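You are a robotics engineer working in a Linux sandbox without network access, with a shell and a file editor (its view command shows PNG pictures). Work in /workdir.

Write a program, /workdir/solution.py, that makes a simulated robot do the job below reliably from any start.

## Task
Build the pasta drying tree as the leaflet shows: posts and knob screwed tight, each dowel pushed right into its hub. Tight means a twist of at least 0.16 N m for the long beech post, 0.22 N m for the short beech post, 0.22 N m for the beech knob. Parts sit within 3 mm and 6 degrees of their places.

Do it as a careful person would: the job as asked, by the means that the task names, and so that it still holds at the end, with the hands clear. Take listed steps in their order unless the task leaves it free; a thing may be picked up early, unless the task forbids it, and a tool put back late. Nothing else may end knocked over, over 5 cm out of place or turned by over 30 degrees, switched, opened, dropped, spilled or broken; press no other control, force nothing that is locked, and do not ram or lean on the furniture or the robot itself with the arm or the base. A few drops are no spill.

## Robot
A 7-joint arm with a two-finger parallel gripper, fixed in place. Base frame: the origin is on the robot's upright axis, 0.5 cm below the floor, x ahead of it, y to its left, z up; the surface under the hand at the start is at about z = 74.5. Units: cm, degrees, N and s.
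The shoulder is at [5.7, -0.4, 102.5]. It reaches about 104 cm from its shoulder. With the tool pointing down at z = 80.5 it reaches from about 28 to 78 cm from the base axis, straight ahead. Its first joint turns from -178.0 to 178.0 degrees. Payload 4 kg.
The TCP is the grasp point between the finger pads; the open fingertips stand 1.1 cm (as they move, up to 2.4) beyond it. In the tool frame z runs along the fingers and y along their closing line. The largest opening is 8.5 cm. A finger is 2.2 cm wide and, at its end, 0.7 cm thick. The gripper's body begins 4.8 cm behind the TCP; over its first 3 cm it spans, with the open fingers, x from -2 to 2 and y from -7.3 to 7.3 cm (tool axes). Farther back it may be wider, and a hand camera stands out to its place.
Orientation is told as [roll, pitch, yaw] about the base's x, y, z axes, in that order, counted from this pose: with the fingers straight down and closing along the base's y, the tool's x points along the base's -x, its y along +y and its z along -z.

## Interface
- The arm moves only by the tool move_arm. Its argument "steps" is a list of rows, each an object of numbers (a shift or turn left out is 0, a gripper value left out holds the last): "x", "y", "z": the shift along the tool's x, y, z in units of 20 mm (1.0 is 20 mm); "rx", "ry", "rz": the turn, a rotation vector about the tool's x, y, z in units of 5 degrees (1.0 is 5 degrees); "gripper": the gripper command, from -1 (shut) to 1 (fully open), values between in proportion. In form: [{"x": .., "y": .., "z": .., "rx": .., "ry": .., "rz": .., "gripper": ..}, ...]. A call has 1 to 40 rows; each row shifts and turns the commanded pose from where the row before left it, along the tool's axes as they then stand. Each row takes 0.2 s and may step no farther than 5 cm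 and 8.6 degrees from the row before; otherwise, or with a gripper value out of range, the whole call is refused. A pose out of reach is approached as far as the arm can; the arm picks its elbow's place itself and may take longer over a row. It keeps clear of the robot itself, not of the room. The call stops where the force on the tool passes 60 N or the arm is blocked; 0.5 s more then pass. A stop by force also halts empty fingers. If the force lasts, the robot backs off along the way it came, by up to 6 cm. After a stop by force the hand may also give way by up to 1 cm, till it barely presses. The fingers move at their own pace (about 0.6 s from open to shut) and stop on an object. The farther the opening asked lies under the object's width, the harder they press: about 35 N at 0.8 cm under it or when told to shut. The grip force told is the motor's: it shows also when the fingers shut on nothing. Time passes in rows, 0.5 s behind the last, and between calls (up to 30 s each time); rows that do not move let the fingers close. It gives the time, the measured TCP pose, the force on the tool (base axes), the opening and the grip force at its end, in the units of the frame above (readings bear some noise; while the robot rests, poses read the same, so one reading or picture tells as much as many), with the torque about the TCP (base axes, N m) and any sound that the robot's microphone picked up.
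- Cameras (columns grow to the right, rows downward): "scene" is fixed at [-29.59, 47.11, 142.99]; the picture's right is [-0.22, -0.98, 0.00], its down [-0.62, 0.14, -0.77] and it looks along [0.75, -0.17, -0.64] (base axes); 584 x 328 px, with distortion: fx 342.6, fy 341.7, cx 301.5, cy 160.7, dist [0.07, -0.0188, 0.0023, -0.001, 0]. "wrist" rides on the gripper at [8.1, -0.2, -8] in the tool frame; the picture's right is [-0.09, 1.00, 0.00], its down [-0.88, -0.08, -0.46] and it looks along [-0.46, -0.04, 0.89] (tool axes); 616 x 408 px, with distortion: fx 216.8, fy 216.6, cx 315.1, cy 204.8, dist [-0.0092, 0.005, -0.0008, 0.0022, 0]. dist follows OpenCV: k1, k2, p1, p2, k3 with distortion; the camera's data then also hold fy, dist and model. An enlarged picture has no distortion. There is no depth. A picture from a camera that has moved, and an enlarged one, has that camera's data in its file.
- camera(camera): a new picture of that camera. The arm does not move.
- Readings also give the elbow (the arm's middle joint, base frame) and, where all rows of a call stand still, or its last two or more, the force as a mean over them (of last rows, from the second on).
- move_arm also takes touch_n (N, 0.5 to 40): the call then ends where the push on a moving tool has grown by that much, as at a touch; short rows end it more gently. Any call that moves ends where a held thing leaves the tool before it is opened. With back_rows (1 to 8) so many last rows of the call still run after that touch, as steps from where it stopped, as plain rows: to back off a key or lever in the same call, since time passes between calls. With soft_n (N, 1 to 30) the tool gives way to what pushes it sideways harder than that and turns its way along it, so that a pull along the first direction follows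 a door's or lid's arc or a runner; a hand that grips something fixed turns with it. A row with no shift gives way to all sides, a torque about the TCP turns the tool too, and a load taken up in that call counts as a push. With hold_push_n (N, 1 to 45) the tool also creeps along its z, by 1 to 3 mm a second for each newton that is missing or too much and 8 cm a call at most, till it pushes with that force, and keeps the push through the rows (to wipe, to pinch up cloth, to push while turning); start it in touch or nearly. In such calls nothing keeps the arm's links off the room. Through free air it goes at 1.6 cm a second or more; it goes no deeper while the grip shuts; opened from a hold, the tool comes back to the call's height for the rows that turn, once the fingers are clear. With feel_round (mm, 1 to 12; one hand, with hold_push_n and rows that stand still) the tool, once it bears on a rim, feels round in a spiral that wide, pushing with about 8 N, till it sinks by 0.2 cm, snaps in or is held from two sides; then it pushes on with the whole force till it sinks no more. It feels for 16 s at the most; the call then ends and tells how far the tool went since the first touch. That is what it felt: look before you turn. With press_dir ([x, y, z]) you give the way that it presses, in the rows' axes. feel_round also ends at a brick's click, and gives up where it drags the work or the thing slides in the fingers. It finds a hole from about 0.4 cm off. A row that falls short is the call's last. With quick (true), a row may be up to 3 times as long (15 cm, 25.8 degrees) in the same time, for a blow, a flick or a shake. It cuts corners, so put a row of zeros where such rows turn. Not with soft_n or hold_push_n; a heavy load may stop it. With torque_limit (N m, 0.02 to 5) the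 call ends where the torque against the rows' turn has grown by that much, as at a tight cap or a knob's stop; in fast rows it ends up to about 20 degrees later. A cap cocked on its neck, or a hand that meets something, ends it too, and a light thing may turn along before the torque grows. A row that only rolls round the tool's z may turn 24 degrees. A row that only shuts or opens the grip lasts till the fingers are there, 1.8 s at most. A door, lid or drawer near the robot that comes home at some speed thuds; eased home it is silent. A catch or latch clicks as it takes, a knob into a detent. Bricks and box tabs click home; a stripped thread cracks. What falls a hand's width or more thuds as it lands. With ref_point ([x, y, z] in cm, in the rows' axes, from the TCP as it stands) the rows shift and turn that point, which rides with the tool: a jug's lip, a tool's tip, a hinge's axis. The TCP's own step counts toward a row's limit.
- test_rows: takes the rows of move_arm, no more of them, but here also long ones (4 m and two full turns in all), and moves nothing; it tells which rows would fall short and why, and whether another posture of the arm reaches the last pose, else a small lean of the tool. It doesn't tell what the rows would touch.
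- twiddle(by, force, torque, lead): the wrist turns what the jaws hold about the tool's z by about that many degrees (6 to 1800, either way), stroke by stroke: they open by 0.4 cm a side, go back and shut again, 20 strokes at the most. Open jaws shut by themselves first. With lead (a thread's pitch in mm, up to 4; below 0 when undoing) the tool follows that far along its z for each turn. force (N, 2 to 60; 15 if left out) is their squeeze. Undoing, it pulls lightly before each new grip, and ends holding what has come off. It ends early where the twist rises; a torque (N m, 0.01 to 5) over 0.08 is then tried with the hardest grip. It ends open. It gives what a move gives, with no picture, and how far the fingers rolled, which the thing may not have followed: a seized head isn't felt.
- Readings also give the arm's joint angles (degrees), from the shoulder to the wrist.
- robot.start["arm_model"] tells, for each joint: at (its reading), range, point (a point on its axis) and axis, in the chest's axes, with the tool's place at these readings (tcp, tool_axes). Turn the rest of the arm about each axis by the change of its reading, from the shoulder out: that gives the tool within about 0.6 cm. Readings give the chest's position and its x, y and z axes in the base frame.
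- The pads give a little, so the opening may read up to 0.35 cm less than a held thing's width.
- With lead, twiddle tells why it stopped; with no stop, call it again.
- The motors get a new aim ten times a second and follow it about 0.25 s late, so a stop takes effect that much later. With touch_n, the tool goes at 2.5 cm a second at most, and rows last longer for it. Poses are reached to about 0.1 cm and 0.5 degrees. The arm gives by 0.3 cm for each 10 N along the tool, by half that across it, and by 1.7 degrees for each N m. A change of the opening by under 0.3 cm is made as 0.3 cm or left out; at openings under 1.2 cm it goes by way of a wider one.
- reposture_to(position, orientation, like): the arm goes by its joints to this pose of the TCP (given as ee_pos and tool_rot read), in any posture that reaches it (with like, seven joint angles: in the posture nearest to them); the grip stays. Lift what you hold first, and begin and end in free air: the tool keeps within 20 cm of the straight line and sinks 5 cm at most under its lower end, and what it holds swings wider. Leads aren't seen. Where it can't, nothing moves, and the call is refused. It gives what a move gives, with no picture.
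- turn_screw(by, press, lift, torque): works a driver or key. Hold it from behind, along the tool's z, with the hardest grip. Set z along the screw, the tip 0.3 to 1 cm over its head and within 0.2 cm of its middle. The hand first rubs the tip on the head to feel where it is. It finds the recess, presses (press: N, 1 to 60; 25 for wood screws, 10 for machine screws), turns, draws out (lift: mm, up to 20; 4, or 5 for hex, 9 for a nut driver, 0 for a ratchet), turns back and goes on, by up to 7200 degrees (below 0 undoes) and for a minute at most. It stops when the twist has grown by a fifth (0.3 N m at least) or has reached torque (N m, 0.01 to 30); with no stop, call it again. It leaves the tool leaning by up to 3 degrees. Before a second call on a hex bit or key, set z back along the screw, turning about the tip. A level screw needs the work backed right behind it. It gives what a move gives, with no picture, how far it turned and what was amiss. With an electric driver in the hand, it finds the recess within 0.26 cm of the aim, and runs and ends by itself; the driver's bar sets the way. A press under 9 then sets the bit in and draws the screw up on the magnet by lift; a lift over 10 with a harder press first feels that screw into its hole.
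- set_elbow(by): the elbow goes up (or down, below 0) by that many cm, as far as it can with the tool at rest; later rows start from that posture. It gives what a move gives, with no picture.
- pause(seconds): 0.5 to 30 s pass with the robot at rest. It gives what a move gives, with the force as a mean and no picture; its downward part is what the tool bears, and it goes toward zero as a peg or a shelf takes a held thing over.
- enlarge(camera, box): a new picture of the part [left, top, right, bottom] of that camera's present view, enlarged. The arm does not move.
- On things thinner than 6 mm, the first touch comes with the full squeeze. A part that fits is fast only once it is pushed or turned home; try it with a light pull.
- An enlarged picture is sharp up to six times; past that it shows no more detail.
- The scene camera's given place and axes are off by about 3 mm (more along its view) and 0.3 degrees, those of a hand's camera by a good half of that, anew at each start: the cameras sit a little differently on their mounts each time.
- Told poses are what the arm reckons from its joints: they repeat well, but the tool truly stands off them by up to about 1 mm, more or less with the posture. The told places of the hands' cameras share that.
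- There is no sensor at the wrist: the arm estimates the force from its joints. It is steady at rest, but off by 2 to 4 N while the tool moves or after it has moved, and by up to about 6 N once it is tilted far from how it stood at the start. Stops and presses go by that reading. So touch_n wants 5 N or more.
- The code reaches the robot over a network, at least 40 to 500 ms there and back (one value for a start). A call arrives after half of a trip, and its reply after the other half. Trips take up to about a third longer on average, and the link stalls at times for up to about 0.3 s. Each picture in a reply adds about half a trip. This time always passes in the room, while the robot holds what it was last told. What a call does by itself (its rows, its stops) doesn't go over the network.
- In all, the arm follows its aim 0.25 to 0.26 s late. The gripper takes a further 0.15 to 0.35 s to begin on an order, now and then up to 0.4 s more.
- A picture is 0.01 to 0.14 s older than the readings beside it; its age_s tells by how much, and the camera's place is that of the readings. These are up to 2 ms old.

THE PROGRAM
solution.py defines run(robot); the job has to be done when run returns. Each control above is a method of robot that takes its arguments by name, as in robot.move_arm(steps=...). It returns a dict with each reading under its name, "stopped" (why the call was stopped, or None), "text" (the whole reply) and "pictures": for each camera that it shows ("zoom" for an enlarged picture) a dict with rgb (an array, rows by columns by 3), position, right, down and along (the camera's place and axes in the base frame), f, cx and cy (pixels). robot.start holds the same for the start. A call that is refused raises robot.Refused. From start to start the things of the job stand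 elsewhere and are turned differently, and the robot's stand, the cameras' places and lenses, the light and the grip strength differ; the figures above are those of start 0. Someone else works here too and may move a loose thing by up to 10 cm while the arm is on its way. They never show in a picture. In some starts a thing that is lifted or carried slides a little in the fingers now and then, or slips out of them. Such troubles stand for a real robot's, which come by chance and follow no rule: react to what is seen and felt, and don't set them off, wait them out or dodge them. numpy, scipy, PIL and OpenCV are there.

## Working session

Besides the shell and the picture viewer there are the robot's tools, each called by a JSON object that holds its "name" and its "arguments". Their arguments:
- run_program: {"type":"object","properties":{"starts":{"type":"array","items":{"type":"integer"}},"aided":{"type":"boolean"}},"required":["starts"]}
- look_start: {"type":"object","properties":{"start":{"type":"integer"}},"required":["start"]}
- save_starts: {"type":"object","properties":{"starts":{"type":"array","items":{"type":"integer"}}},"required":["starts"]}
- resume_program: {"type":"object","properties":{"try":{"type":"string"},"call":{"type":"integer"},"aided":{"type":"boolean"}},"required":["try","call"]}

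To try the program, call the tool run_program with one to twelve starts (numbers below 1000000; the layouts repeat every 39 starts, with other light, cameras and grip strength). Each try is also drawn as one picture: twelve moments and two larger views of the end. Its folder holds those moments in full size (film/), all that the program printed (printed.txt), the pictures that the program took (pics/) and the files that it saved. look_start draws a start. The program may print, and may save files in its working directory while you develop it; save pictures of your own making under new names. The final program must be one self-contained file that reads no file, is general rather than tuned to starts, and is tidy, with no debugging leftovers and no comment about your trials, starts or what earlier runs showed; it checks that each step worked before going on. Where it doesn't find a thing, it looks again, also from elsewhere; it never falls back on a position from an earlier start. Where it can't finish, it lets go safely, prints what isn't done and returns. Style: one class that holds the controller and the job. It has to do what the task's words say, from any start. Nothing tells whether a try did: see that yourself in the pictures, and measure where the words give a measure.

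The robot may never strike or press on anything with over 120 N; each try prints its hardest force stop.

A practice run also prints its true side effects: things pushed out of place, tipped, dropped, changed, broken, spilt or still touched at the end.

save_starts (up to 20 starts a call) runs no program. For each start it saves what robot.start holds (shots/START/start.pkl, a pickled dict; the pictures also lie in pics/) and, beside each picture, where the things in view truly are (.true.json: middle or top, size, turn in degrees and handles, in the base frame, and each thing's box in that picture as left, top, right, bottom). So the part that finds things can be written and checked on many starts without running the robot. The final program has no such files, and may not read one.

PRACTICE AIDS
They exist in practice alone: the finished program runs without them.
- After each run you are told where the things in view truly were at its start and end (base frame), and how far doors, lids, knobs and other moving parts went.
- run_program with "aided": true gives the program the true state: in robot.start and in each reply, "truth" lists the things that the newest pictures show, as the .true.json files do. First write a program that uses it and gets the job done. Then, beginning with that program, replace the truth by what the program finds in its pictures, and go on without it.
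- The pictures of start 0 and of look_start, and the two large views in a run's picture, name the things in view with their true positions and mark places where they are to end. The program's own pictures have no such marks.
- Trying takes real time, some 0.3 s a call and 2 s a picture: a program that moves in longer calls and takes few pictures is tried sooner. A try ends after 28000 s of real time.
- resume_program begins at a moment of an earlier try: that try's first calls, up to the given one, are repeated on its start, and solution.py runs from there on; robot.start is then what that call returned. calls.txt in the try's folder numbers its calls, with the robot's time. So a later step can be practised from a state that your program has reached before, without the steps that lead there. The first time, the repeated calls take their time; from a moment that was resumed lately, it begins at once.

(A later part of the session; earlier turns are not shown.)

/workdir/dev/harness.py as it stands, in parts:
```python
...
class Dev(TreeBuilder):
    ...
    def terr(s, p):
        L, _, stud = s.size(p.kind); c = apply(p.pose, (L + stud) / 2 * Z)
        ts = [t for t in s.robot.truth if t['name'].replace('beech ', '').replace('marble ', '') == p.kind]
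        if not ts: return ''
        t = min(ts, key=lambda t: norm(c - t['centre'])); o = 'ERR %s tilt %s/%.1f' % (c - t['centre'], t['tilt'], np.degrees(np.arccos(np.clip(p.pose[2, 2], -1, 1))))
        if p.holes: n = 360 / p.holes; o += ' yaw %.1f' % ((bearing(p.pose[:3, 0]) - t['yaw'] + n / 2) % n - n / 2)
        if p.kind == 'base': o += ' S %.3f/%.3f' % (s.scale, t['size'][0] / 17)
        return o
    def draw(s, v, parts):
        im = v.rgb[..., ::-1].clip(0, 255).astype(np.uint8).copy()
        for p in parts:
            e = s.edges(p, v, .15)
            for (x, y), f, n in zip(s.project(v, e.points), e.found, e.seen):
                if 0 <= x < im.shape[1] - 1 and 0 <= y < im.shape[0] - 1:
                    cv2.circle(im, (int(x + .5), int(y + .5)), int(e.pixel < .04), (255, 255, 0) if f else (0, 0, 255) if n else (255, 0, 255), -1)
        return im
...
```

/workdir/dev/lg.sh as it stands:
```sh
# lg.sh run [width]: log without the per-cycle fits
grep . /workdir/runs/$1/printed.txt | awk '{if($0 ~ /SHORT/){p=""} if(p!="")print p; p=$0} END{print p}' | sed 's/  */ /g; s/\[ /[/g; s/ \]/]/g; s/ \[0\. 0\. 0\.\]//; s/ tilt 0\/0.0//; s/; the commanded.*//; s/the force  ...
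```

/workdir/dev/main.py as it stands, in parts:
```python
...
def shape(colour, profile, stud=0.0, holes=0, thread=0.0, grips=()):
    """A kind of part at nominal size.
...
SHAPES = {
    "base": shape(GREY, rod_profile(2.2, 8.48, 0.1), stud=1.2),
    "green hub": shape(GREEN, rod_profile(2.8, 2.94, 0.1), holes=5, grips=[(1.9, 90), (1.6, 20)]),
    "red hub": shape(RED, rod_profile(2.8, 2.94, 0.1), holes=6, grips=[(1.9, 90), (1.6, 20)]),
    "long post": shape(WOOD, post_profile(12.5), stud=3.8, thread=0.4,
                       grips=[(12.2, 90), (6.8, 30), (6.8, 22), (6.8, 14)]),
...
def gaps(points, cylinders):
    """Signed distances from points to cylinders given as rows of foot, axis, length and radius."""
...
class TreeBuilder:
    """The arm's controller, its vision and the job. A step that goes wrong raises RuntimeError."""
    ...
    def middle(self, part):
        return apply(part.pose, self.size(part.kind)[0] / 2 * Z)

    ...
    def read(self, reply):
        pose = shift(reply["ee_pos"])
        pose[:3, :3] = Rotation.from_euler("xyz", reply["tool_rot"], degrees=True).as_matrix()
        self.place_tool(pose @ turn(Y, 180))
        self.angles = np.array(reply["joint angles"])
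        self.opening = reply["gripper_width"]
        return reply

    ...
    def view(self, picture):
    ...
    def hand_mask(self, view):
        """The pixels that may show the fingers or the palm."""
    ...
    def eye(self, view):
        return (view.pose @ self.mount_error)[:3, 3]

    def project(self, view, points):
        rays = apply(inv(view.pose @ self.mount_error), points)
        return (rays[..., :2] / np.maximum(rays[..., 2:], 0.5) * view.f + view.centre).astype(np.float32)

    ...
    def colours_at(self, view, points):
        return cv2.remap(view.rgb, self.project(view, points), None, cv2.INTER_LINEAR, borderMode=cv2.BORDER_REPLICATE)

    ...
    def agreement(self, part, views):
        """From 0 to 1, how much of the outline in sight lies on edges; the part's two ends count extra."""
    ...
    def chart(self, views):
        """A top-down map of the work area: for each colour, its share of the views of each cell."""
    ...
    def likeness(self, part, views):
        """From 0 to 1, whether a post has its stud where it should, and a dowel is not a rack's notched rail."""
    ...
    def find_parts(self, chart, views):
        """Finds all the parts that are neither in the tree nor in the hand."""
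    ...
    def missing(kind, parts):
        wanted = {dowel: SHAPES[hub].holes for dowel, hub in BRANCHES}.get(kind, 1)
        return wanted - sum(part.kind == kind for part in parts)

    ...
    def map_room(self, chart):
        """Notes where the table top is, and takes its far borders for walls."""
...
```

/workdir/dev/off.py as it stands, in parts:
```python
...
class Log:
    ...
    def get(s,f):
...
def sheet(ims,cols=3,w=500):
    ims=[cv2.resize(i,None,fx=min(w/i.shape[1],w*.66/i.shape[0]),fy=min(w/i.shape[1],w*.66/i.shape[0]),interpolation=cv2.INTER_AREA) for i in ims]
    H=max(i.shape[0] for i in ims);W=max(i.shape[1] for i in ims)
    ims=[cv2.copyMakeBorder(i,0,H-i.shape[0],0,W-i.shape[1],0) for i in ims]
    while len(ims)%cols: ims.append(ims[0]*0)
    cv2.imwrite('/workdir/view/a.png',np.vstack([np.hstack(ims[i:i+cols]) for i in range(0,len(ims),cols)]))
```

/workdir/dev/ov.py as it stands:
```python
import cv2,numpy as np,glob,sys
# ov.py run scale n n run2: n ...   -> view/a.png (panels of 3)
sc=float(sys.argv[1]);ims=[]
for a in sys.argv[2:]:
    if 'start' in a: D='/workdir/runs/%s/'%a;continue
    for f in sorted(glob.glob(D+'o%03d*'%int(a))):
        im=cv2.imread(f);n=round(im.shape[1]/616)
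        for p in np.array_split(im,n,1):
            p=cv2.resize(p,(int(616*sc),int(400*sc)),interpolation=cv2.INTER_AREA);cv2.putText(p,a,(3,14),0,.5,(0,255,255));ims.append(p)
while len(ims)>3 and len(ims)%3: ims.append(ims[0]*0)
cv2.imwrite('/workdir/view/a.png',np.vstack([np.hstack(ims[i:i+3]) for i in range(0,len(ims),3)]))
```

```bash
cd /workdir && cat > dev/sm.py <<'E'
import sys,re
# compact summary of runs; -a shows untroubled steps too
ALL='-a' in sys.argv
def flush(o,gaps):
    m=re.findall(r'G(-?[\d.]+)/(-?[\d.]*)',o)
    if m: gaps.append('%s/%s:%d'%(*m[-1],o.count('|')))
    if o and (ALL or '**' in o or '{' in o or len(m)>1 or 'bearings' in o or 'noplan' in o): print(o.replace('0.','.')[:900])
for run in sys.argv[1:]:
    if run=='-a': continue
    print('--',run);o='';gaps=[]
    for l in open('/workdir/runs/%s/printed.txt'%run):
        l=re.sub(' +',' ',l.strip()).replace('[ ','[')
        if l.startswith('=='): 
            flush(o,gaps)
            w=l.split();o=w[1].replace('add_branch_','').replace('stack_','').replace('dowel_greenhub_','').replace('dowel_redhub_','')+'@'+w[3]
        elif 'SHORT' in l: w=l.split();o+='|%d,%d'%tuple(round(100*float(x)) for x in w[3].split('/'))
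        elif 'GAP' in l: w=l.split();o+=' G%d/%s'%(round(100*float(w[3])),round(100*float(w[5])) if len(w)>5 else '')
        elif ' SET ' in l: o+=' '+l[l.index('['):l.index(']')+1]
        elif 'rolled' in l: o+=' r'+re.search(r'rolled: (-?\d+)',l)[1]+('!' if 'asked' in l else '')
        elif ' plan ' in l: m=re.search(r"cost ([\d.]+)', (\d+)",l);o+=' g%s/%s'%(m[2],m[1]) if m else ' noplan'
        elif 'survey' in l: o+=' <'+l.split(' ',3)[3].replace(' missing {}','')+'>'
        elif l.startswith(('Trouble','CRASH','Not done','The tree')): o+=' **'+l[:60].replace('Trouble: ','').replace('the ','')+'@'+last
        elif l.startswith('END'): o+=' '+l[:l.index('mount')]
        elif 'heard' in l or 'limit at' in l or 'left the' in l or 'out of reach' in l or 'blocked' in l or 'slow' in l: o+=' {'+l.split()[0]+' '+l[l.rfind('[')+2:][:36]+'}'
        elif 'fit base' in l and 'bearings' in o and 'ERR' in l and re.search(r' -?0\. ?\] \[0',l) and 'S ' not in o and int(last)>15: o+=' '+l[l.index('ERR'):].replace('tilt 0/0.0 ','')
        if l.startswith('#'): last=l.split()[0][1:]
    flush(o,gaps);print('gaps',*gaps)
E
cp dev/main.py dev/main_026.py; python dev/sm.py 026_start{7,12,1,18,14,2,23,30}
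```

```text
-- 026_start7
get_bearings@0 ERR [-.01 -.02 -.23] S .973/.976 <16>
short2@267 g0/.36|104,1|52,4|13,2|-1,2|-1,16 G18/4 g0/.13|11,1|2,9|-3,19 G15/4
withdraw@598 **The tree is built.@598 END calls 599 t 1592 real 2024 
gaps -2/5:5 2/12:10 15/4:8 -3/8:5 -3/6:6 -1/9:5 1/9:5 4/10:5 3/4:5 1/6:5 2/7:5
-- 026_start12
get_bearings@0 ERR [.46 -.45 1.15] S .969/1.012 <15 missing {'long post': 1}>
longpost@40 **long post is not where it was.@42 <16> g1/.33 [.04 .09 -.12] r900 r11! r2!
shortpost@103 noplan g1/.91 g1/.34 [.08 -. -.24] r900 r31! r2!
long5@562 g1/.25 **long dowel is not where it was.@564 <1> g1/.25|125,5|88,3|48,16|12,12|1,31|-2,31 G6/4
withdraw@607 **The tree is built.@607 END calls 608 t 1543 real 1928 
gaps 8/3:9 -2/11:5 -5/13:7 0/-3:6 -4/1:5 2/4:5 13/4:4 4/-1:5 3/8:5 2/7:5 6/4:6
-- 026_start1
get_bearings@0 ERR [-.05 -.04 .05] S 1.041/1.035 <16>
place_base@29 g0/.03 **base did not come along.@53 <16>
knob@177 g0/.03 **knob is not where it was.@179 <12> g0/.03 [.07 .02 -.21] r890 r720 r286! r0!
long1@458 g0/.40|126,2|81,9|43,5|9,12|-9,20|-12,27 G45/-3 g0/.38|42,26|40,39|37,37|33,38|30,35 **red hub is not where it was.@518 <4> G56/-3 g0/.38|50,28|48,45|44,38|42,36|39,33|37,53|35,36|31,48|27,45 G21/5
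withdraw@698 **The tree is built.@698 END calls 699 t 1713 real 2202 
gaps -13/-5:6 -7/3:8 0/10:7 8/5:8 -11/-3:7 -2/-3:5 21/5:20 -1/4:5 -1/-7:5 3/1:5 -8/7:6
-- 026_start18
get_bearings@0 ERR [-.03 .03 .03] S 1.069/1.071 <16>
redhub@122 g0/.04 **fingers met something on their way to red h@127 <13> g0/.05 [-. .01 .15]
short4@346 g0/.12 **short dowel is not where it was.@348 <7> g0/.12|148,2|110,0|72,4|31,0|-9,13|-16,17|-29,25|-42,19 G-6/6
withdraw@613 **The tree is built.@613 END calls 614 t 1507 real 2024 
gaps -1/-1:5 -7/3:8 -6/2:8 -12/2:9 -6/6:8 -2/2:6 2/-7:7 1/1:5 1/-1:7 2/1:6 1/1:6
-- 026_start14
get_bearings@0 **base is not in sight.@14 **base is not in sight.@14 **it found no way there; nothing moved.@14 **base is not in sight.@14 **base is not in sight.@14 **base is not in sight.@14
withdraw@87 **Not done: find parts, place base, mount long pos@14 END calls 89 t 166 real 111 
gaps
-- 026_start2
get_bearings@0 **base is not where it was.@13 ERR [.03 -.01 .07] S .928/.929 <16>
shortpost@106 g1/.34 {#114 stopped in row 7: the held thing lef} **short post slipped out of fingers.@114 <14> g1/.34 {#131 stopped in row 7: the held thing lef} **short post slipped out of fingers.@131 <14> g1/.43 [.02 .01 .39] {#156 heard: thud, thud']} **short post is not where it was.@160 <14> g1/.40 [.07 -.01 .39] {#184 heard: thud, thud']} {#185 heard: thud']} **short post is not where it was.@187 <14> noplan noplan **short post is out of hand's reach.@194 <13 missing {'short post': 1}> **short post is not where it was.@203
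withdraw@203 **Not done: mount short post, mount red hub, mount the@203 END calls 204 t 552 real 442 
gaps
-- 026_start23
get_bearings@0 ERR [-.05 .04 .13] S .939/.941 <16>
short0@170 g0/.31 {#186 out of reach, approached as far as t} **arm was stopped on its way.@186 {#187 out of reach, approached as far as t} <10> {#194 out of reach, approached as far as t} **arm was stopped on its way.@194 {#195 out of reach, approached as far as t} <11> g0/.30|106,2|79,4|43,13|15,14|-8,27|-9,26 G-10/2
long0@386 g0/.57 **red hub is not where it was.@405 <5> **red hub is not where it was.@417 <6> g0/.37|100,2|55,11|18,4|2,30|4,28 G0/-5
long1@462 g0/.60 **red hub is not where it was.@475 <4> **red hub is not where it was.@487 <5> g0/.61|105,7|74,8|42,15|8,6|-2,30|-3,32 G0/-5
long4@604 g0/.25|99,2|62,-2 {#625 stopped in row 15: the held thing le} **long dowel slipped out of fingers.@625 <1> G66/59 g0/.04|44,14|27,31|-7,24|-11,15 G3/6
long5@661 g0/.29 **long dowel is not where it was.@663 <1> g0/.29 **long dowel is not where it was.@673 <1> g0/.09 **long dowel is not where it was.@687 <1> g0/.09 **long dowel is not where it was.@702 <1> g0/.42 **fingers missed long dowel.@716 <1> g0/.09 **long dowel is not where it was.@733
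withdraw@733 **Not done: push in long dowel 6.@733 END calls 734 t 2001 real 2439 
gaps -10/2:6 -7/6:7 -7/7:6 -8/4:6 -8/7:6 0/-5:5 0/-5:6 0/13:6 3/0:5 3/6:6
-- 026_start30
get_bearings@0 ERR [. .07 -.03] S .926/.929 <16>
short3@320 g0/.46|91,2|41,1|11,2|10,10|6,40 G22/6 g0/.09|18,0|7,35|2,33 G20/6
long1@451 g0/.62|110,27|105,46|114,50|116,50|117,53|118,45|124,45|127,56 **long dowel did not enter its hole.@484 <4>|107,17|95,37|98,40|102,49|106,51|104,54|110,41|110,41|109,46|114,46|116,53|137,66 **long dowel did not enter its hole.@527 <5> g0/.53|95,12|60,3|26,20|9,24|3,39|2,36 G10/1
long5@677 noplan noplan **long dowel is out of hand's reach.@677 <1> g0/.32|105,1|70,10 {#705 stopped in row 12: the held thing le} **long dowel slipped out of fingers.@705 <0> G83/72 g0/.04|57,20|31,14|6,28|-4,17|-6,28 G3/8
withdraw@744 **The tree is built.@744 END calls 745 t 1783 real 2704 
gaps 11/6:7 0/2:6 1/10:6 20/6:8 -6/2:6 6/7:5 10/1:26 6/7:5 12/9:5 10/9:5 3/8:7
```

```bash
cd /workdir && cat > dev/rg.sh <<'E'
# rg.sh RUN from to [width]
sh /workdir/dev/lg.sh $1 ${4:-170} | awk -v a=$2 -v b=$3 '{if (substr($1,1,1)=="#") n=substr($1,2)+0; if (n>=a && n<=b) print}' | sed 's/0\.\([0-9]\)/.\1/g'
E
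sh dev/rg.sh 026_start14 0 30 220| head -12; head -c 600 runs/026_start14/calls.txt; echo; sh dev/rg.sh 026_start2 106 160
```

```text
== get_bearings call 0 t 0 real 0
 #14 t28 at [35.3 45.5 115.1] off [-.03 -.1 .39] [.2 -.2 -.3] q [16 36 -84 71 48 84 -31] [57 16 0 72 0 71 0]
Trouble: the base is not in sight.
Trouble: the base is not in sight.
Trouble: it found no way there; nothing moved.
Trouble: the base is not in sight.
Trouble: the base is not in sight.
Trouble: the base is not in sight.
== withdraw call 87 t 160 real 107
Not done: find the parts, place the base, mount the long post, mount the green hub, mount the short post, mount the red hub, mount the knob, push in short dowel 1, push in short dowel 2, push in short dowel 3, push in sh
END calls 89 t 166 real 111 mount [0. 0. 0.] [.02 -.03]
1 3.8 s move_arm
2 4.7 s set_elbow
3 6.1 s move_arm
4 6.2 s enlarge
5 8.8 s move_arm
6 8.9 s enlarge
7 10.0 s set_elbow
8 13.4 s move_arm
9 13.6 s enlarge
10 15.2 s set_elbow
11 21.1 s move_arm
12 21.2 s enlarge
13 22.2 s set_elbow
14 27.9 s move_arm
15 28.0 s enlarge
16 30.0 s move_arm
17 33.4 s move_arm
18 35.9 s set_elbow
19 36.9 s set_elbow
20 38.3 s move_arm
21 38.4 s enlarge
22 39.4 s set_elbow
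23 41.9 s move_arm
24 42.0 s enlarge
25 43.0 s set_elbow
26 46.5 s move_arm
27 46.6 s enlarge
28 48.3 s set_elbow
29 53.3 s move_arm
30 53.5 s enlarge
31 54.6 s set_elbow
32 60.2 s move_arm
33 60.
 #106 t323 fit green hub .96 d [.07 .05 .09] ERR [.06 -.03 .07]
== stack_shortpost call 106 t 323 real 252
 #106 t323 plan short post [48.4 57.5 76.7] ('cost .34', 1, [67, 65, 0, 56, 38, 57, 84])
 #108 t329 fit short post .93 d [.13 -.15 0.] [-0. -.1 .6] ERR [.1 -.06 .04] tilt 92/92.0
 #112 t337 fit short post .98 d [.01 0. .01] [-0. -0. -.1] ERR [.11 -.05 .05] tilt 92/92.1
 #114 t341 move_arm [47.33 57.49 82.04] F [-2. 1. 1.] q [60 63 -17 56 53 65 80] ['stopped in row 7: the held thing left the tool
Trouble: the short post slipped out of the fingers.
 #123 t357 fit base .87 d [-.21 -.17 0.] ERR [-.08 .1 .07] S .928/.929
 #123 t357 survey 14 missing {}
 #123 t357 plan short post [49.4 57.5 76.7] ('cost .34', 1, [67, 66, 0, 55, 38, 56, 85])
 #125 t368 fit short post .93 d [.08 -.12 .02] [-0. -.2 .5] ERR [.16 .01 .05] tilt 92/92.1
 #129 t376 fit short post .97 d [-.01 .01 .02] [-0. -0. 0.] ERR [.16 .02 .06] tilt 92/92.1
 #131 t380 move_arm [48.35 57.51 82.12] F [0. 1. 1.] q [61 63 -14 55 50 64 82] ['stopped in row 7: the held thing left the tool
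Trouble: the short post slipped out of the fingers.
 #140 t395 fit base .88 d [.07 -.05 0.] ERR [-.09 .21 .07] S .928/.929
 #140 t395 survey 14 missing {}
 #140 t395 plan short post [52.8 63.6 76.7] ('cost .43', 1, [65, 73, 0, 37, 34, 59, 101])
 #142 t408 fit short post .93 d [.03 -.19 .01] [0. -.2 .7] ERR [.13 -.03 .04] tilt 92/92.1
 #146 t415 fit short post .94 d [0. -.02 .03] [0. -0. -0.] ERR [.14 -.05 .07] tilt 92/92.1
 #148 t420 took short post 2.38 2.41 36.0
 #150 t425 fit green hub .94 d [0. 0. .01] ERR [.06 -.03 .08]
 #152 t432 fit short post .98 d [.02 .02 -.02] [-0. -.1 -0.] ERR [.06 -.04 -.09] tilt 1/.4
 #152 t432 fit short post .99 d [.02 .01 -.02] [-0. .1 -0.] ERR [.07 -.05 -.06] tilt 1/.5
 #153 t434 trim off [0. 0. -.14] [-.2 -.2 -.2]
 #155 t438 move_arm [43.2 29.45 96.69] F [6. 1. 4.] q [-4 52 -27 76 -31 87 126] ["stopped in row 9: touch
 #155 t438 SET short post [.02 .01 .39] F [5.8, .8, 3.5]
 #156 t439 move_arm [43.19 29.44 96.69] F [6. 1. 3.] q [-4 52 -27 76 -31 87 126] ['heard: thud, thud']
 #160 t449 fit short post .04 d [-.94 -.82 .01] ERR [-5.68 -24.25 2.3] tilt 92/.0
Trouble: the short post is not where it was.
```

```bash
cd /workdir && ls runs/026_start14 runs/026_start14/pics | head -30 | tr '\n' ' '; cd dev; python - <<'E'
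from off import *
L=Log('026_start14'); print(list(L.pics)[:8], len(L.fits))
ims=[cv2.imdecode(L.pics[k][0]['rgb'],1) for k in list(L.pics)[:3]]
for i in ims[:1]:
    rgb=i[...,::-1].astype(float); t=np.log((rgb[...,::2]+8)/(rgb[...,1:2]+8))
sheet(ims)
E
```

```text
runs/026_start14: calls.txt film film.png log.pkl pics printed.txt solution.py state_withdraw_89.b64  runs/026_start14/pics: 000_scene.json 000_scene.png 000_wrist.json 000_wrist.png 005_zoom.json 005_zoom.png 007_zoom.json 007_zoom.png 011_zoom.json 011_zoom.png 015_zoom.json 015_zoom.png 019_zoom.json 019_zoom.png 026_zoom.json 026_zoom.png 030_zoom.json 030_zoom.png 034_zoom.json [4, 6, 9, 12, 15, 21, 24, 27] 0
```

View /workdir/view/a.png

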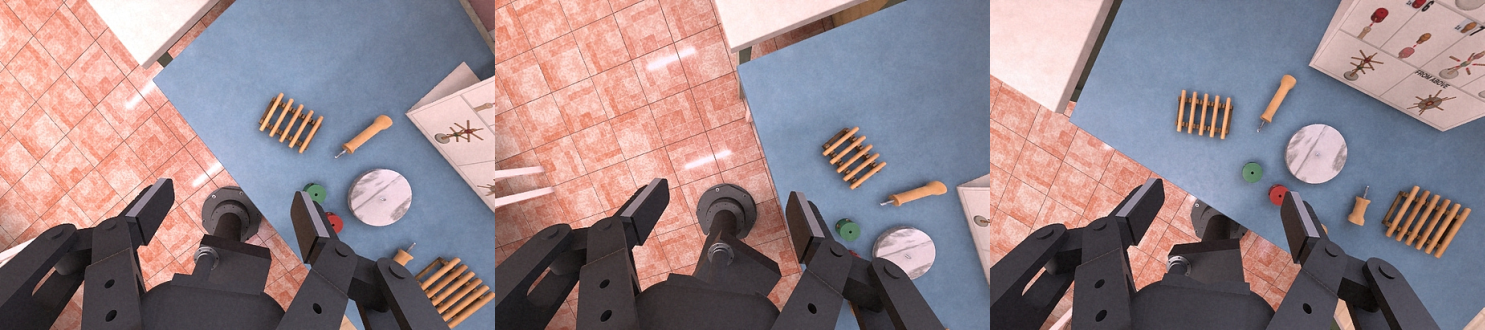

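```bash
cd /workdir/dev && cat > t8.py <<'E'
from off import *
import json,os
rows=[]
for d in sorted(glob.glob('../shots/*/start.pkl'),key=lambda s:int(s.split('/')[2])):
    st=pickle.load(open(d,'rb')); b=TreeBuilder(Record(start=st)); v=b.view(st['pictures']['wrist'])
    tj=glob.glob(os.path.dirname(d)+'/pics/*wrist*.true.json')
    T=json.load(open(tj[0])); T=T if isinstance(T,list) else T.get('things',T)
    t=[x for x in T if x['name']=='marble base']
    if not t: continue
    c=np.array(t[0]['centre'])+[0,0,.5]; a=np.random.default_rng(0).uniform(-4.5,4.5,(1,400,3))*[1,1,0]+c
    col=b.colours_at(v,a)[0]; hm=b.hand_mask(v); px=b.project(v,a)[0].astype(int)
    ok=(px[:,0]>=0)&(px[:,0]<hm.shape[1])&(px[:,1]>=0)&(px[:,1]<hm.shape[0]); ok[ok]=~hm[px[ok,1],px[ok,0]]
    if ok.sum()<50: continue
    col=col[ok]; tb=np.median(np.log((col[:,::2]+8)/(col[:,1:2]+8)),0)
    hm=ndimage.binary_erosion(hm,iterations=8); h=v.rgb[hm]; th=np.median(np.log((h[:,::2]+1)/(h[:,1:2]+1)),0)
    rows.append([*tb,*th,np.median(h)])
R=np.array(rows);print(len(R),'base',R[:,:2].mean(0),R[:,:2].std(0),'max dev',norm(R[:,:2]-[.02,-.03],axis=1).max());D=R[:,:2]-R[:,2:4];print('diff',D.mean(0).round(3).tolist(),D.std(0).round(3).tolist(),norm(D-D.mean(0),axis=1).max(), R[:,4].min())
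L=Log('026_start14');p,o=L.pics[4];b.opening=o;b.mount=np.eye(4)
rgb=cv2.imdecode(p['rgb'],1)[...,::-1].astype(float);c=rgb[235:260,460:490].reshape(-1,3);print(np.median(np.log((c[:,::2]+8)/(c[:,1:2]+8)),0));c=rgb[380:405,270:340].reshape(-1,3);print(np.median(np.log((c[:,::2]+1)/(c[:,1:2]+1)),0))
E
python t8.py
```

```text
57 base [ 0.01 -0.02] [0.04 0.04] max dev 0.11603668451594844
diff [-0.057999998331069946, 0.024000000208616257] [0.0430000014603138, 0.03700000047683716] 0.16553675 44.500614
[0.12 0.04]
[0.08 0.1 ]
```

```bash
cd /workdir/dev && python - <<'E'
s=open('t8.py').read()
s=s.replace("th=np.median(np.log((h[:,::2]+1)/(h[:,1:2]+1)),0)","bl=v.tint[...,1]-v.tint[...,0]; th=np.median(v.tint[bl>np.percentile(bl,75)],0)")
s=s[:s.index("L=Log")]+'''
print('table',R[:,2:4].mean(0),R[:,2:4].std(0),'strength',np.sort(norm(R[:,2:4]-[.02,-.03],axis=1))[[0,1,2,28,-1]],'sep',np.sort(norm(D,axis=1))[[0,1,2,28,-1]])
print(np.corrcoef(R[:,:4].T).round(2))
print('blueness base',np.sort(R[:,1]-R[:,0])[[0,1,28,-2,-1]],'table',np.sort(R[:,3]-R[:,2])[[0,1,28,-2,-1]])
'''
exec(s)
E
```

```text
57 base [ 0.01 -0.02] [0.04 0.04] max dev 0.11603668451594844
diff [0.17599999904632568, -0.21199999749660492] [0.057999998331069946, 0.05900000035762787] 0.162106 44.500614
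table [-0.16  0.19] [0.07 0.06] strength [0.17 0.17 0.18 0.3  0.46] sep [0.18 0.19 0.2  0.28 0.39]
[[1.   0.18 0.51 0.1 ]
 [0.18 1.   0.08 0.39]
 [0.51 0.08 1.   0.15]
 [0.1  0.39 0.15 1.  ]]
blueness base [-0.17 -0.15 -0.02  0.05  0.08] table [0.17 0.18 0.36 0.48 0.6 ]
```

```bash
cd /workdir && grep -h -A1 "felt" runs/02[0-6]_*/printed.txt | sed 's/  */ /g; s/q \[[^]]*\]//' | cut -c1-260 | head -20; for k in "long post" "short post" knob "green hub" "red hub"; do echo -n "$k: "; grep -h "SET $k" runs/02[56]_*/printed.txt | sed 's/.*\(post\|hub\|knob\) \[//; s/\].*//' | awk '{printf "%d,%d ", 100*sqrt($1*$1+$2*$2), 100*$3}'; echo; done; sh dev/rg.sh 026_start2 176 186
```

```text
long post: 6,1 8,-13 5,-4 6,-4 9,-12 8,-14 8,-18 12,-10 5,-8 6,-11 
short post: 14,-7 6,-22 8,-13 8,-12 8,-24 5,-18 2,39 7,39 2,-19 7,-20 9,-16 
knob: 11,-17 10,0 5,6 7,-21 7,4 9,-25 11,-24 3,-2 3,-16 
green hub: 12,15 5,18 1,21 19,14 3,18 4,12 5,19 9,20 3,15 2,17 
red hub: 5,19 3,10 8,16 6,18 2,12 1,15 15,11 2,15 3,14 
 #177 t490 fit green hub .91 d [0. -0. .01] ERR [.06 -.03 .09]
 #179 t496 fit short post 1.00 d [-.1 .02 -.27] [-0. -4.1 0.] ERR [.06 -.09 -0.] tilt 4/4.1
 #179 t496 fit short post 1.00 d [.01 0. -.01] [-0. 0. 0.] ERR [.06 -.1 .02] tilt 4/4.1
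 #182 t502 move_arm [43.25 29.39 96.53] F [6. 3. 3.] q [-4 54 -26 75 -33 89 128] ["stopped in row 8: touch
 #182 t502 SET short post [.07 -.01 .39] F [6.3, 2.9, 2.9]
 #184 t506 move_arm [47.7 24.87 99.53] F [6. 4. 3.] q [-7 56 -26 64 -32 100 125] ['heard: thud, thud']
 #185 t513 move_arm [42.41 3.19 106.61] F [1. -1. -1.] q [42 22 3 74 -1 83 1] ['heard: thud']
```

```bash
cd /workdir && python dev/ov.py 0.7 026_start2 150 152 180
```

```text
(no output)
```

View /workdir/view/a.png

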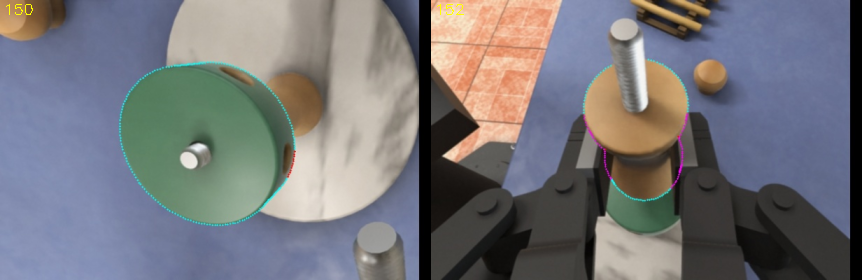

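```bash
cd /workdir && sh dev/rg.sh 026_start23 178 196 330 | grep -v "fit\|survey"; sh dev/rg.sh 026_start23 400 405; sh dev/rg.sh 026_start23 612 626;  sh dev/rg.sh 026_start23 661 733 | grep -v "fit base\|survey"; python dev/ov.py 0.62 026_start23 405 475 663 673 687 702 714 733 731
```

```text
 #185 t809 took short dowel 1.12 1.13 42.3
 #186 t816 move_arm [44.66 -23.27 118.73] F [-1. 1. 0.] q [-32 29 -3 43 2 117 6] ['out of reach, approached as far as the arm can: row 27 (row 27: joint 6 at its end (1 is at the shoulder); short by 1.0 cm and 1.0 degrees)']
Trouble: the arm was stopped on its way.
 #187 t817 move_arm [44.67 -23.17 119.34] F [-1. 0. -1.] q [-32 28 -3 42 2 118 6] ['out of reach, approached as far as the arm can: row 2 (row 2: joint 6 at its end (1 is at the shoulder); short by .5 cm and .0 degrees)']
 #194 t836 move_arm [46.67 -2.73 12.46] F [-0. 0. 1.] q [-25 28 3 41 1 117 7] ['out of reach, approached as far as the arm can: row 20 (row 20: joint 6 at its end (1 is at the shoulder); short by 1.8 cm and 2.0 degrees)']
Trouble: the arm was stopped on its way.
 #195 t837 move_arm [46.58 -2.64 121.06] F [-0. -0. -0.] q [-28 27 -4 41 4 117 5] ['out of reach, approached as far as the arm can: row 2 (row 2: joint 6 at its end (1 is at the shoulder); short by .6 cm and 1.0 degrees)']
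 #400 t1260 took long dowel 1.12 1.13 43.2
 #403 t1268 fit long dowel .90 d [.02 -.03 -.02] [0. -.1 -0.] ERR [-.02 .02 .11] tilt 90/9.1
 #403 t1268 fit long dowel .90 d [-0. 0. -0.] [0. .1 -0.] ERR [-.03 .02 .12] tilt 90/9.0
 #405 t1272 fit red hub .49 d [.05 .01 -0.] ERR [-.05 .03 .14] yaw -.5
Trouble: the red hub is not where it was.
 #612 t1712 took long dowel 1.12 1.13 42.9
 #615 t1716 fit long dowel .92 d [.31 -.01 .44] [.1 1.1 -.2] ERR [-.05 -.03 .16] tilt 91/89.1
 #615 t1716 fit long dowel .92 d [-0. -0. 0.] [0. -.3 0.] ERR [-.05 -.03 .12] tilt 91/89.4
 #624 t1733 SHORT .62/-.02 pos [-.05 .08 .64] F [1.5 -2.1 3.] m .69 true .62
 #625 t1737 move_arm [47.29 -9.68 102.41] F [-1. -1. 4.] q [-49 17 -51 99 23 63 75] ['stopped in row 15: the held thing left the tool
Trouble: the long dowel slipped out of the fingers.
 #661 t1804 fit long dowel .98 d [0. 0. -.47] [-3. 0. 0.] ERR [-.06 -.03 .15] tilt 90/9.0
 #661 t1804 GAP .03 true .06
== add_branch_longdowel_redhub_5 call 661 t 1804 real 2295
 #661 t1804 plan long dowel [25. 11.1 76.8] ('cost .29', 0, [25, 32, 0, 133, -4, 31, 65])
 #663 t1809 fit long dowel .32 d [-.89 -.19 .03] [-.1 0. .7] ERR [-14.67 -29.68 1.43] tilt 90/9.1
Trouble: the long dowel is not where it was.
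 #671 t1824 plan long dowel [25. 1.7 76.8] ('cost .29', 0, [24, 32, 0, 134, -3, 30, 66])
 #673 t1835 fit long dowel .34 d [-.77 -.21 .03] [-.1 0. 1.1] ERR [-14.65 -3.11 1.43] tilt 90/9.1
Trouble: the long dowel is not where it was.
 #680 t1850 plan long dowel [38.9 39.3 76.8] ('cost .09', 0, [51, 48, 0, 87, 1, 51, 8])
 #683 t1864 fit long dowel .55 d [-.72 .22 -.06] [-.1 -0. .5] ERR [-.62 -1.01 1.34] tilt 90/9.1
 #687 t1872 fit long dowel .54 d [-.07 .04 -0.] [-0. 0. 0.] ERR [-.7 -.97 1.34] tilt 90/9.1
Trouble: the long dowel is not where it was.
 #695 t1892 plan long dowel [39.2 39.3 76.8] ('cost .09', 0, [50, 48, 0, 87, 1, 51, 10])
 #698 t1906 fit long dowel .57 d [-1.25 .4 -.06] [-.1 -0. -.8] ERR [-.61 -.98 1.34] tilt 90/9.1
 #700 t1911 trim off [-.03 .1 -.04] [.1 -0. -.4]
 #702 t1915 fit long dowel .54 d [-.04 .02 -0.] [-0. 0. 0.] ERR [-.66 -.96 1.34] tilt 90/9.1
Trouble: the long dowel is not where it was.
 #710 t1930 plan long dowel [24.4 1.3 76.8] ('cost .42', 0, [5, 33, 0, 135, 5, 33, 77])
 #712 t1942 fit long dowel .63 d [-.63 .02 .02] [-0. 0. 1.2] ERR [-16.29 13.14 -22.87] tilt 90/9.0
 #716 t1950 fit long dowel .66 d [-.15 0. 0.] [-0. 0. -0.] ERR [-16.43 13.15 -22.87] tilt 90/9.0
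Trouble: the fingers missed the long dowel.
 #726 t1969 plan long dowel [38.8 39.3 76.8] ('cost .09', 0, [50, 48, 0, 87, 1, 51, 8])
 #729 t1984 fit long dowel .55 d [-.73 .29 -.06] [-.1 -0. .5] ERR [-.64 -1.01 1.34] tilt 90/9.1
 #733 t1992 fit long dowel .54 d [-.02 .01 -0.] [-0. 0. .1] ERR [-.67 -.99 1.34] tilt 90/9.1
Trouble: the long dowel is not where it was.
== withdraw call 733 t 1992 real 2434
Not done: push in long dowel 6.
END calls 734 t 2001 real 2439 mount [.08 -.14 -.03] [.02 .04 0.] [.01 -.03]
```

View /workdir/view/a.png

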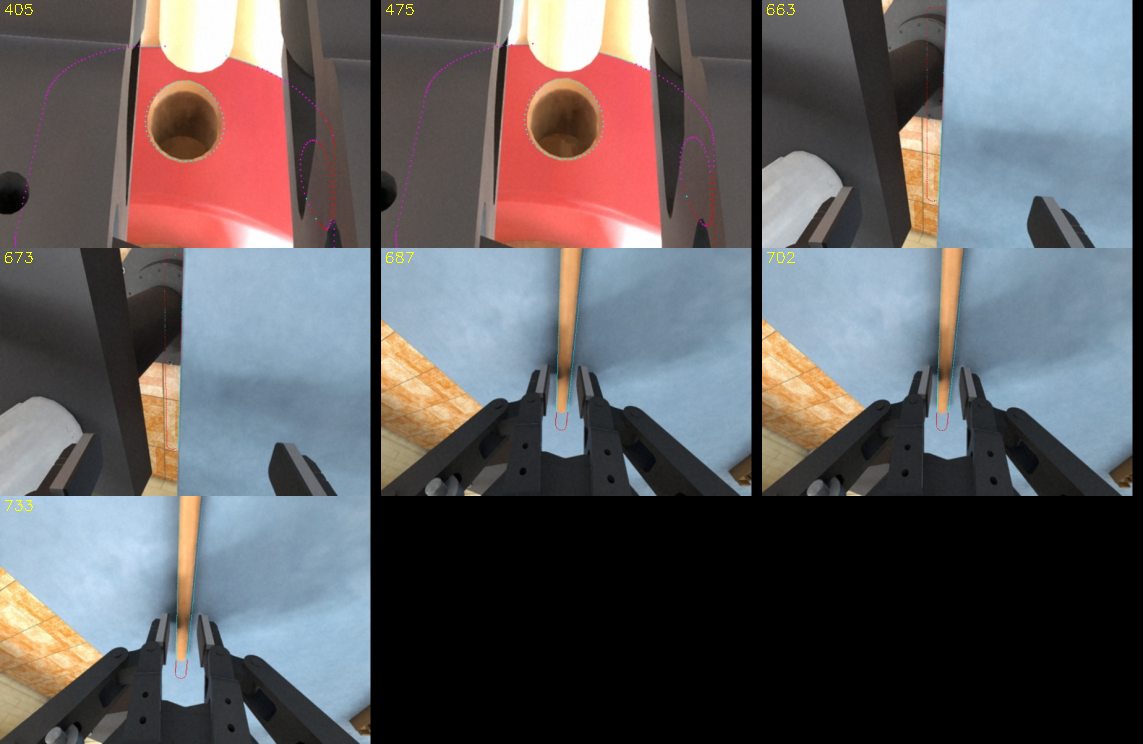

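```bash
cd /workdir && sh dev/rg.sh 026_start30 451 472;sh dev/rg.sh 026_start30 492 506; sh dev/rg.sh 026_start30 543 566; sh dev/rg.sh 026_start30 692 706;  sh dev/rg.sh 026_start1 470 518 | grep -v SHORT; python dev/ov.py 0.62 026_start1 491 492 518 026_start30 463 465 548
```

```text
 #451 t1230 fit long dowel .98 d [0. -0. -.44] [.1 -0. -0.] ERR [.03 .03 .08] tilt 90/9.0
 #451 t1230 GAP .06 true .07
== add_branch_longdowel_redhub_1 call 451 t 1230 real 1506
 #451 t1230 plan long dowel [6.6 18.4 74.9] ('cost .62', 0, [26, 51, 0, 87, 25, 40, 20])
 #453 t1235 fit long dowel .89 d [.22 -.11 -.01] [.1 -0. -.6] ERR [-.05 .05 .05] tilt 90/89.9
 #457 t1242 fit long dowel .87 d [.04 .01 -.01] [0. -0. 0.] ERR [-.01 .07 .04] tilt 90/89.9
 #459 t1246 took long dowel 1.09 1.11 29.6
 #463 t1255 fit long dowel .75 d [-.02 .02 -.04] [-0. -.3 0.] ERR [-.08 .04 .04] tilt 89/9.5
 #463 t1255 fit long dowel .80 d [.73 -0. -.53] [0. -2.3 0.] ERR [-.7 -.42 .19] tilt 89/92.8
 #464 t1257 trim off [-.01 -.15 -.01] [-.2 .2 -.2]
 #465 t1257 fit red hub .94 d [-.01 .02 -.01] [0. 0. -0.] ERR [.02 .08 -.03] yaw -.2
 #466 t1259 trim off [.16 -.02 .02] [0. .3 -.2]
 #495 t1322 fit base .56 d [1.4 -3. 0.] ERR [69.28 -48.2 -.02] S .926/.929
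 #495 t1322 fit base .56 d [2.94 -.6 0.] ERR [48.02 -67.1 -.02] S .926/.929
 #495 t1322 fit base .48 d [1.12 1.33 0.] ERR [23.1 35.03 -.02] S .926/.929
 #495 t1322 fit base .54 d [-1.12 -.76 0.] ERR [26.26 -67.26 -.02] S .926/.929
 #495 t1322 survey 4 missing {}
 #498 t1334 fit long dowel .80 d [-.24 0. .15] [-0. .4 -0.] ERR [-.43 -.23 .12] tilt 91/9.0
 #498 t1334 fit long dowel .79 d [-.03 -0. .02] [-0. .3 0.] ERR [-.41 -.21 .13] tilt 91/89.7
 #543 t1429 fit base .56 d [-.29 -4.47 0.] ERR [67.89 -5.07 -.02] S .926/.929
 #543 t1429 fit base .83 d [-0. .18 0.] ERR [-.22 .18 -.02] S .926/.929
 #543 t1429 survey 5 missing {}
 #543 t1429 plan long dowel [63.4 17.2 74.9] ('cost .53', 0, [22, 54, 0, 78, 16, 47, 32])
 #545 t1435 fit long dowel .88 d [.13 -.19 -.01] [0. -0. -.1] ERR [-.09 .02 .04] tilt 90/89.9
 #547 t1439 trim off [-.03 -.04 .11] [-.1 -.2 -.2]
 #549 t1443 fit long dowel .87 d [.05 -.01 -.01] [0. -0. 0.] ERR [-.04 .02 .03] tilt 90/89.9
 #551 t1446 took long dowel 1.09 1.11 29.7
 #554 t1455 fit long dowel .76 d [-0. .03 -.01] [-0. -.2 0.] ERR [-.04 .07 .02] tilt 90/9.3
 #554 t1455 fit long dowel .80 d [.75 -0. -.53] [0. -2.2 0.] ERR [-.67 -.41 .17] tilt 90/92.5
 #556 t1457 fit red hub .85 d [.04 .12 -0.] [0. 0. -0.] ERR [-.04 .15 -.04] yaw .7
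 #692 t1694 took long dowel 1.12 1.11 29.7
 #695 t1699 fit long dowel .95 d [0. .04 .03] [-.1 -.1 -0.] ERR [.03 .07 .06] tilt 89/9.1
 #695 t1699 fit long dowel .95 d [-0. -0. -0.] [0. -.4 -0.] ERR [.03 .06 .01] tilt 89/9.5
 #696 t1701 trim off [.02 -.09 .08] [-.4 -0. -.1]
 #704 t1714 SHORT .70/.10 pos [.04 .01 .6] F [2.3 1.3 2.2] m .83 true .72
 #705 t1717 move_arm [28.01 4.85 10.1] F [3. 1. 1.] q [37 12 -33 110 21 39 74] ['stopped in row 12: the held thing left the tool
Trouble: the long dowel slipped out of the fingers.
 #470 t1317 fit long dowel .79 d [.01 .07 -.01] [-.1 -.1 0.] ERR [-.11 -.06 .15] tilt 90/9.1
 #470 t1317 fit long dowel .79 d [0. -0. -0.] [-0. -.1 0.] ERR [-.11 -.06 .14] tilt 90/9.2
 #493 t1356 fit red hub .65 d [-0. -.04 -0.] [0. 0. .1] ERR [-.07 -.12 .18] yaw -.8
 #494 t1356 fit long dowel .72 d [0. -0. -.05] [.3 -0. -0.] ERR [-.48 -.38 .28] tilt 89/9.0
 #494 t1356 GAP .45 true -.03
 #494 t1356 plan long dowel [21.9 34.2 102.5] ('cost .38', 0, [66, 8, 0, 100, 3, 67, 151])
 #496 t1358 fit long dowel .74 d [.03 -.04 -0.] [0. -0. -.2] ERR [-.46 -.4 .27] tilt 89/9.0
 #500 t1364 fit long dowel .73 d [.02 -.01 0.] [0. -0. -0.] ERR [-.45 -.4 .27] tilt 89/9.0
 #518 t1393 fit red hub .59 d [-.05 .01 -0.] [0. 0. -0.] ERR [-.05 -.1 .17] yaw -.8
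Trouble: the red hub is not where it was.
```

View /workdir/view/a.png

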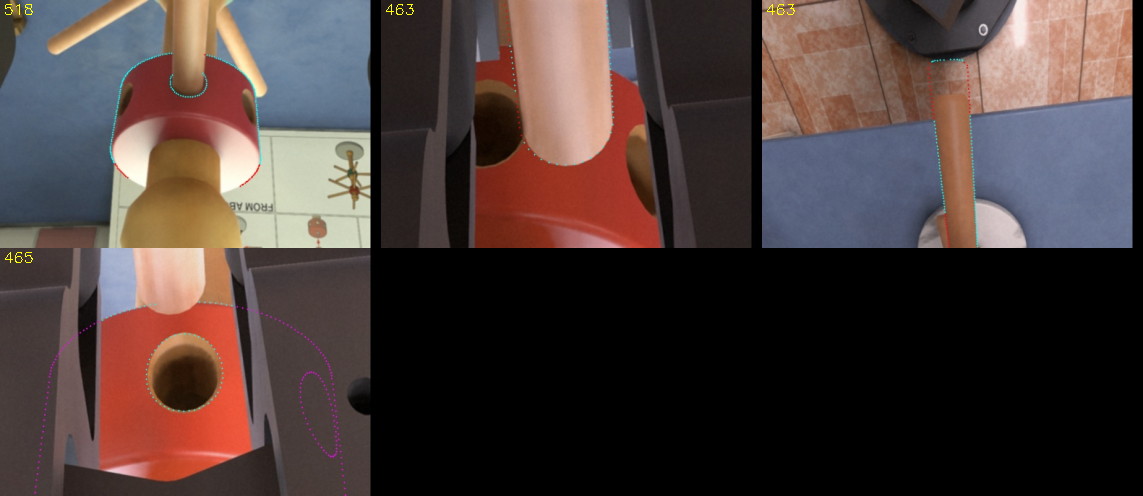

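```bash
cd /workdir && sh dev/rg.sh 026_start7 15 32 200 | cut -c1-150; sh dev/rg.sh 026_start12 40 47;  sh dev/rg.sh 026_start12 564 572 | grep -v base; sh dev/rg.sh 026_start18 122 140| grep -v base; sh dev/rg.sh 026_start18 348 358| grep -v base; sh dev/rg.sh 026_start1 42 62; python dev/ov.py 0.62 026_start12 42 564 026_start18 348 026_start1 179 53 494
```

```text
 #15 t30 fit base 1.00 d [-.07 .35 -.79] ERR [-.01 -.02 -.27] S .975/.976
 #17 t32 fit base .99 d [-.01 -.01 .05] ERR [-.02 -.02 -.23] S .973/.976
 #19 t39 fit base .99 d [.01 .01 -0.] ERR [-.01 -.02 -.23] S .973/.976
 #22 t45 fit base .99 d [-.01 .01 .02] ERR [-.01 -.01 -.2] S .973/.976
 #25 t52 move_arm [47.59 1.31 77.67] F [1. 0. 0.] q [3 38 2 112 -2 31 2] ["stopped in row 14: touch
 #26 t54 move_arm [47.6 1.31 77.66] F [-2. 0. 9.] q [3 38 2 112 -2 30 2] []
 #28 t58 fit base .99 d [0. -0. 0.] ERR [-.01 -.01 -.02] S .970/.976
 #28 t58 fit base .99 d [-0. 0. 0.] ERR [-.01 -.01 -.01] S .970/.976
 #40 t87 fit base 1.00 d [-.08 .11 0.] ERR [.02 -.01 .06] S 1.006/1.012
== stack_longpost call 40 t 87 real 68
 #42 t90 fit long post .00 d [0. 0. 0.] ERR [6.32 -28.71 8.66] tilt 91/.0
Trouble: the long post is not where it was.
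 #564 t1455 fit long dowel .43 d [.07 -.33 0.] [-0. 0. .7] ERR [.54 -.82 .08] tilt 90/9.0
Trouble: the long dowel is not where it was.
 #571 t1466 survey 1 missing {}
 #571 t1466 plan long dowel [78.5 1.6 75.4] ('cost .25', 1, [1, 71, 0, 35, 0, 74, 11])
 #122 t449 fit short post .97 d [.03 .09 -.06] ERR [0. .07 .01]
== stack_redhub call 122 t 449 real 383
 #122 t449 plan red hub [2.9 41.9 76.4] ('cost .04', 0, [70, 41, 0, 106, 0, 33, 0])
 #125 t456 fit red hub .96 d [.05 -.03 .02] [0. 0. -0.] ERR [-.04 .01 .16]
 #127 t461 move_arm [2.9 41.89 78.82] F [1. 1. 1.] q [65 39 -8 106 8 36 -7] ["stopped in row 13: touch
Trouble: the fingers met something on their way to the red hub.
 #134 t472 survey 13 missing {}
 #134 t472 plan red hub [14.4 45.4 76.4] ('cost .05', 0, [80, 42, 0, 103, 0, 35, 0])
 #136 t481 fit red hub .98 d [.09 -.01 .04] [0. 0. -0.] ERR [-.05 -.05 .16]
 #139 t487 fit red hub .98 d [.01 .01 .02] [0. 0. -0.] ERR [-.04 -.04 .18]
 #348 t1028 fit short dowel .35 d [.72 -.24 .01] [0. 0. 6.8] ERR [-.64 .2 .08] tilt 90/9.0
Trouble: the short dowel is not where it was.
 #355 t1039 survey 7 missing {}
 #355 t1039 plan short dowel [.2 62.2 77.1] ('cost .12', 0, [93, 67, 0, 41, -4, 80, -24])
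 #357 t1049 fit short dowel .77 d [.17 -.03 -.03] [.2 -.1 -.1] ERR [-.05 -.04 .07] tilt 90/89.8
 #44 t90 fit base .99 d [-.01 .04 0.] ERR [-.06 .01 .04] S 1.041/1.035
 #49 t101 move_arm [34.88 46.26 79.92] F [-5. -7. 3.] q [50 48 -14 83 14 51 62] ["stopped in row 7: touch
 #53 t106 fit base .99 d [-.32 -.41 .02] ERR [-.02 -.09 .07] S 1.041/1.035
Trouble: the base did not come along.
 #60 t117 fit base .94 d [.02 .16 0.] ERR [-.18 -.08 .04] S 1.041/1.035
 #60 t117 survey 16 missing {}
 #62 t127 fit base .99 d [-.01 -.02 -.02] ERR [-.03 -.11 .05] S 1.041/1.035
```

View /workdir/view/a.png

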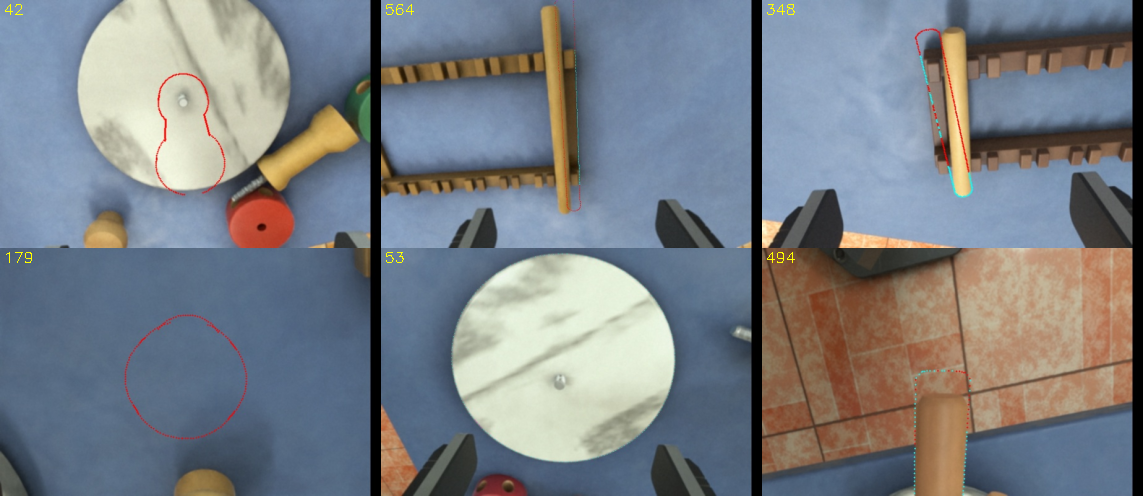

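```bash
cd /workdir/dev && cat > sv.py <<'E'
# replay surveys: sv.py run:n ...   (no n: all)
from off import *
ims=[]
for a in sys.argv[1:]:
    run,*ns=a.split(':'); L=Log(run)
    for f in L.fits:
        if f['kind']!='survey' or (ns and str(f['n']) not in ns): continue
        b,_,views,f=L.get(f); t=time.time(); ch=b.chart(views); b.map_room(ch)
        T={}
        for g in L.fits:
            if f['n']-60<g['n']<=f['n'] and len(g['truth'])>len(T): T=g['truth']
        b.robot.truth=f['truth']+list(T)
        found=TreeBuilder.find_parts(b,ch,views); k=found+b.tree+[b.held]*bool(b.held)
        o=[]
        for p in found:
            e=b.terr(p); m=b.agreement(p,views)*b.likeness(p,views)
            if m<.7 or e and np.abs(np.array(e[5:e.index(']')].split(),float)).max()>.6: o.append('%s %.2f %s %s'%(p.kind,m,b.middle(p).round(1),e[:e.find(']')+1]))
        print(run,f['n'],len(found),{q:b.missing(q,k) for q in SHAPES if b.missing(q,k)} or '',*o,'%.0fs'%(time.time()-t))
        ims+=[b.draw(v,found) for v in views]
sheet(ims[:9],w=616)
E
python sv.py 026_start12:29
```

```text
026_start12 29 15 {'long post': 1} short post 0.84 [45.7 52.4 75.2] ERR [-4.47 33.51  0.12] 7s
```

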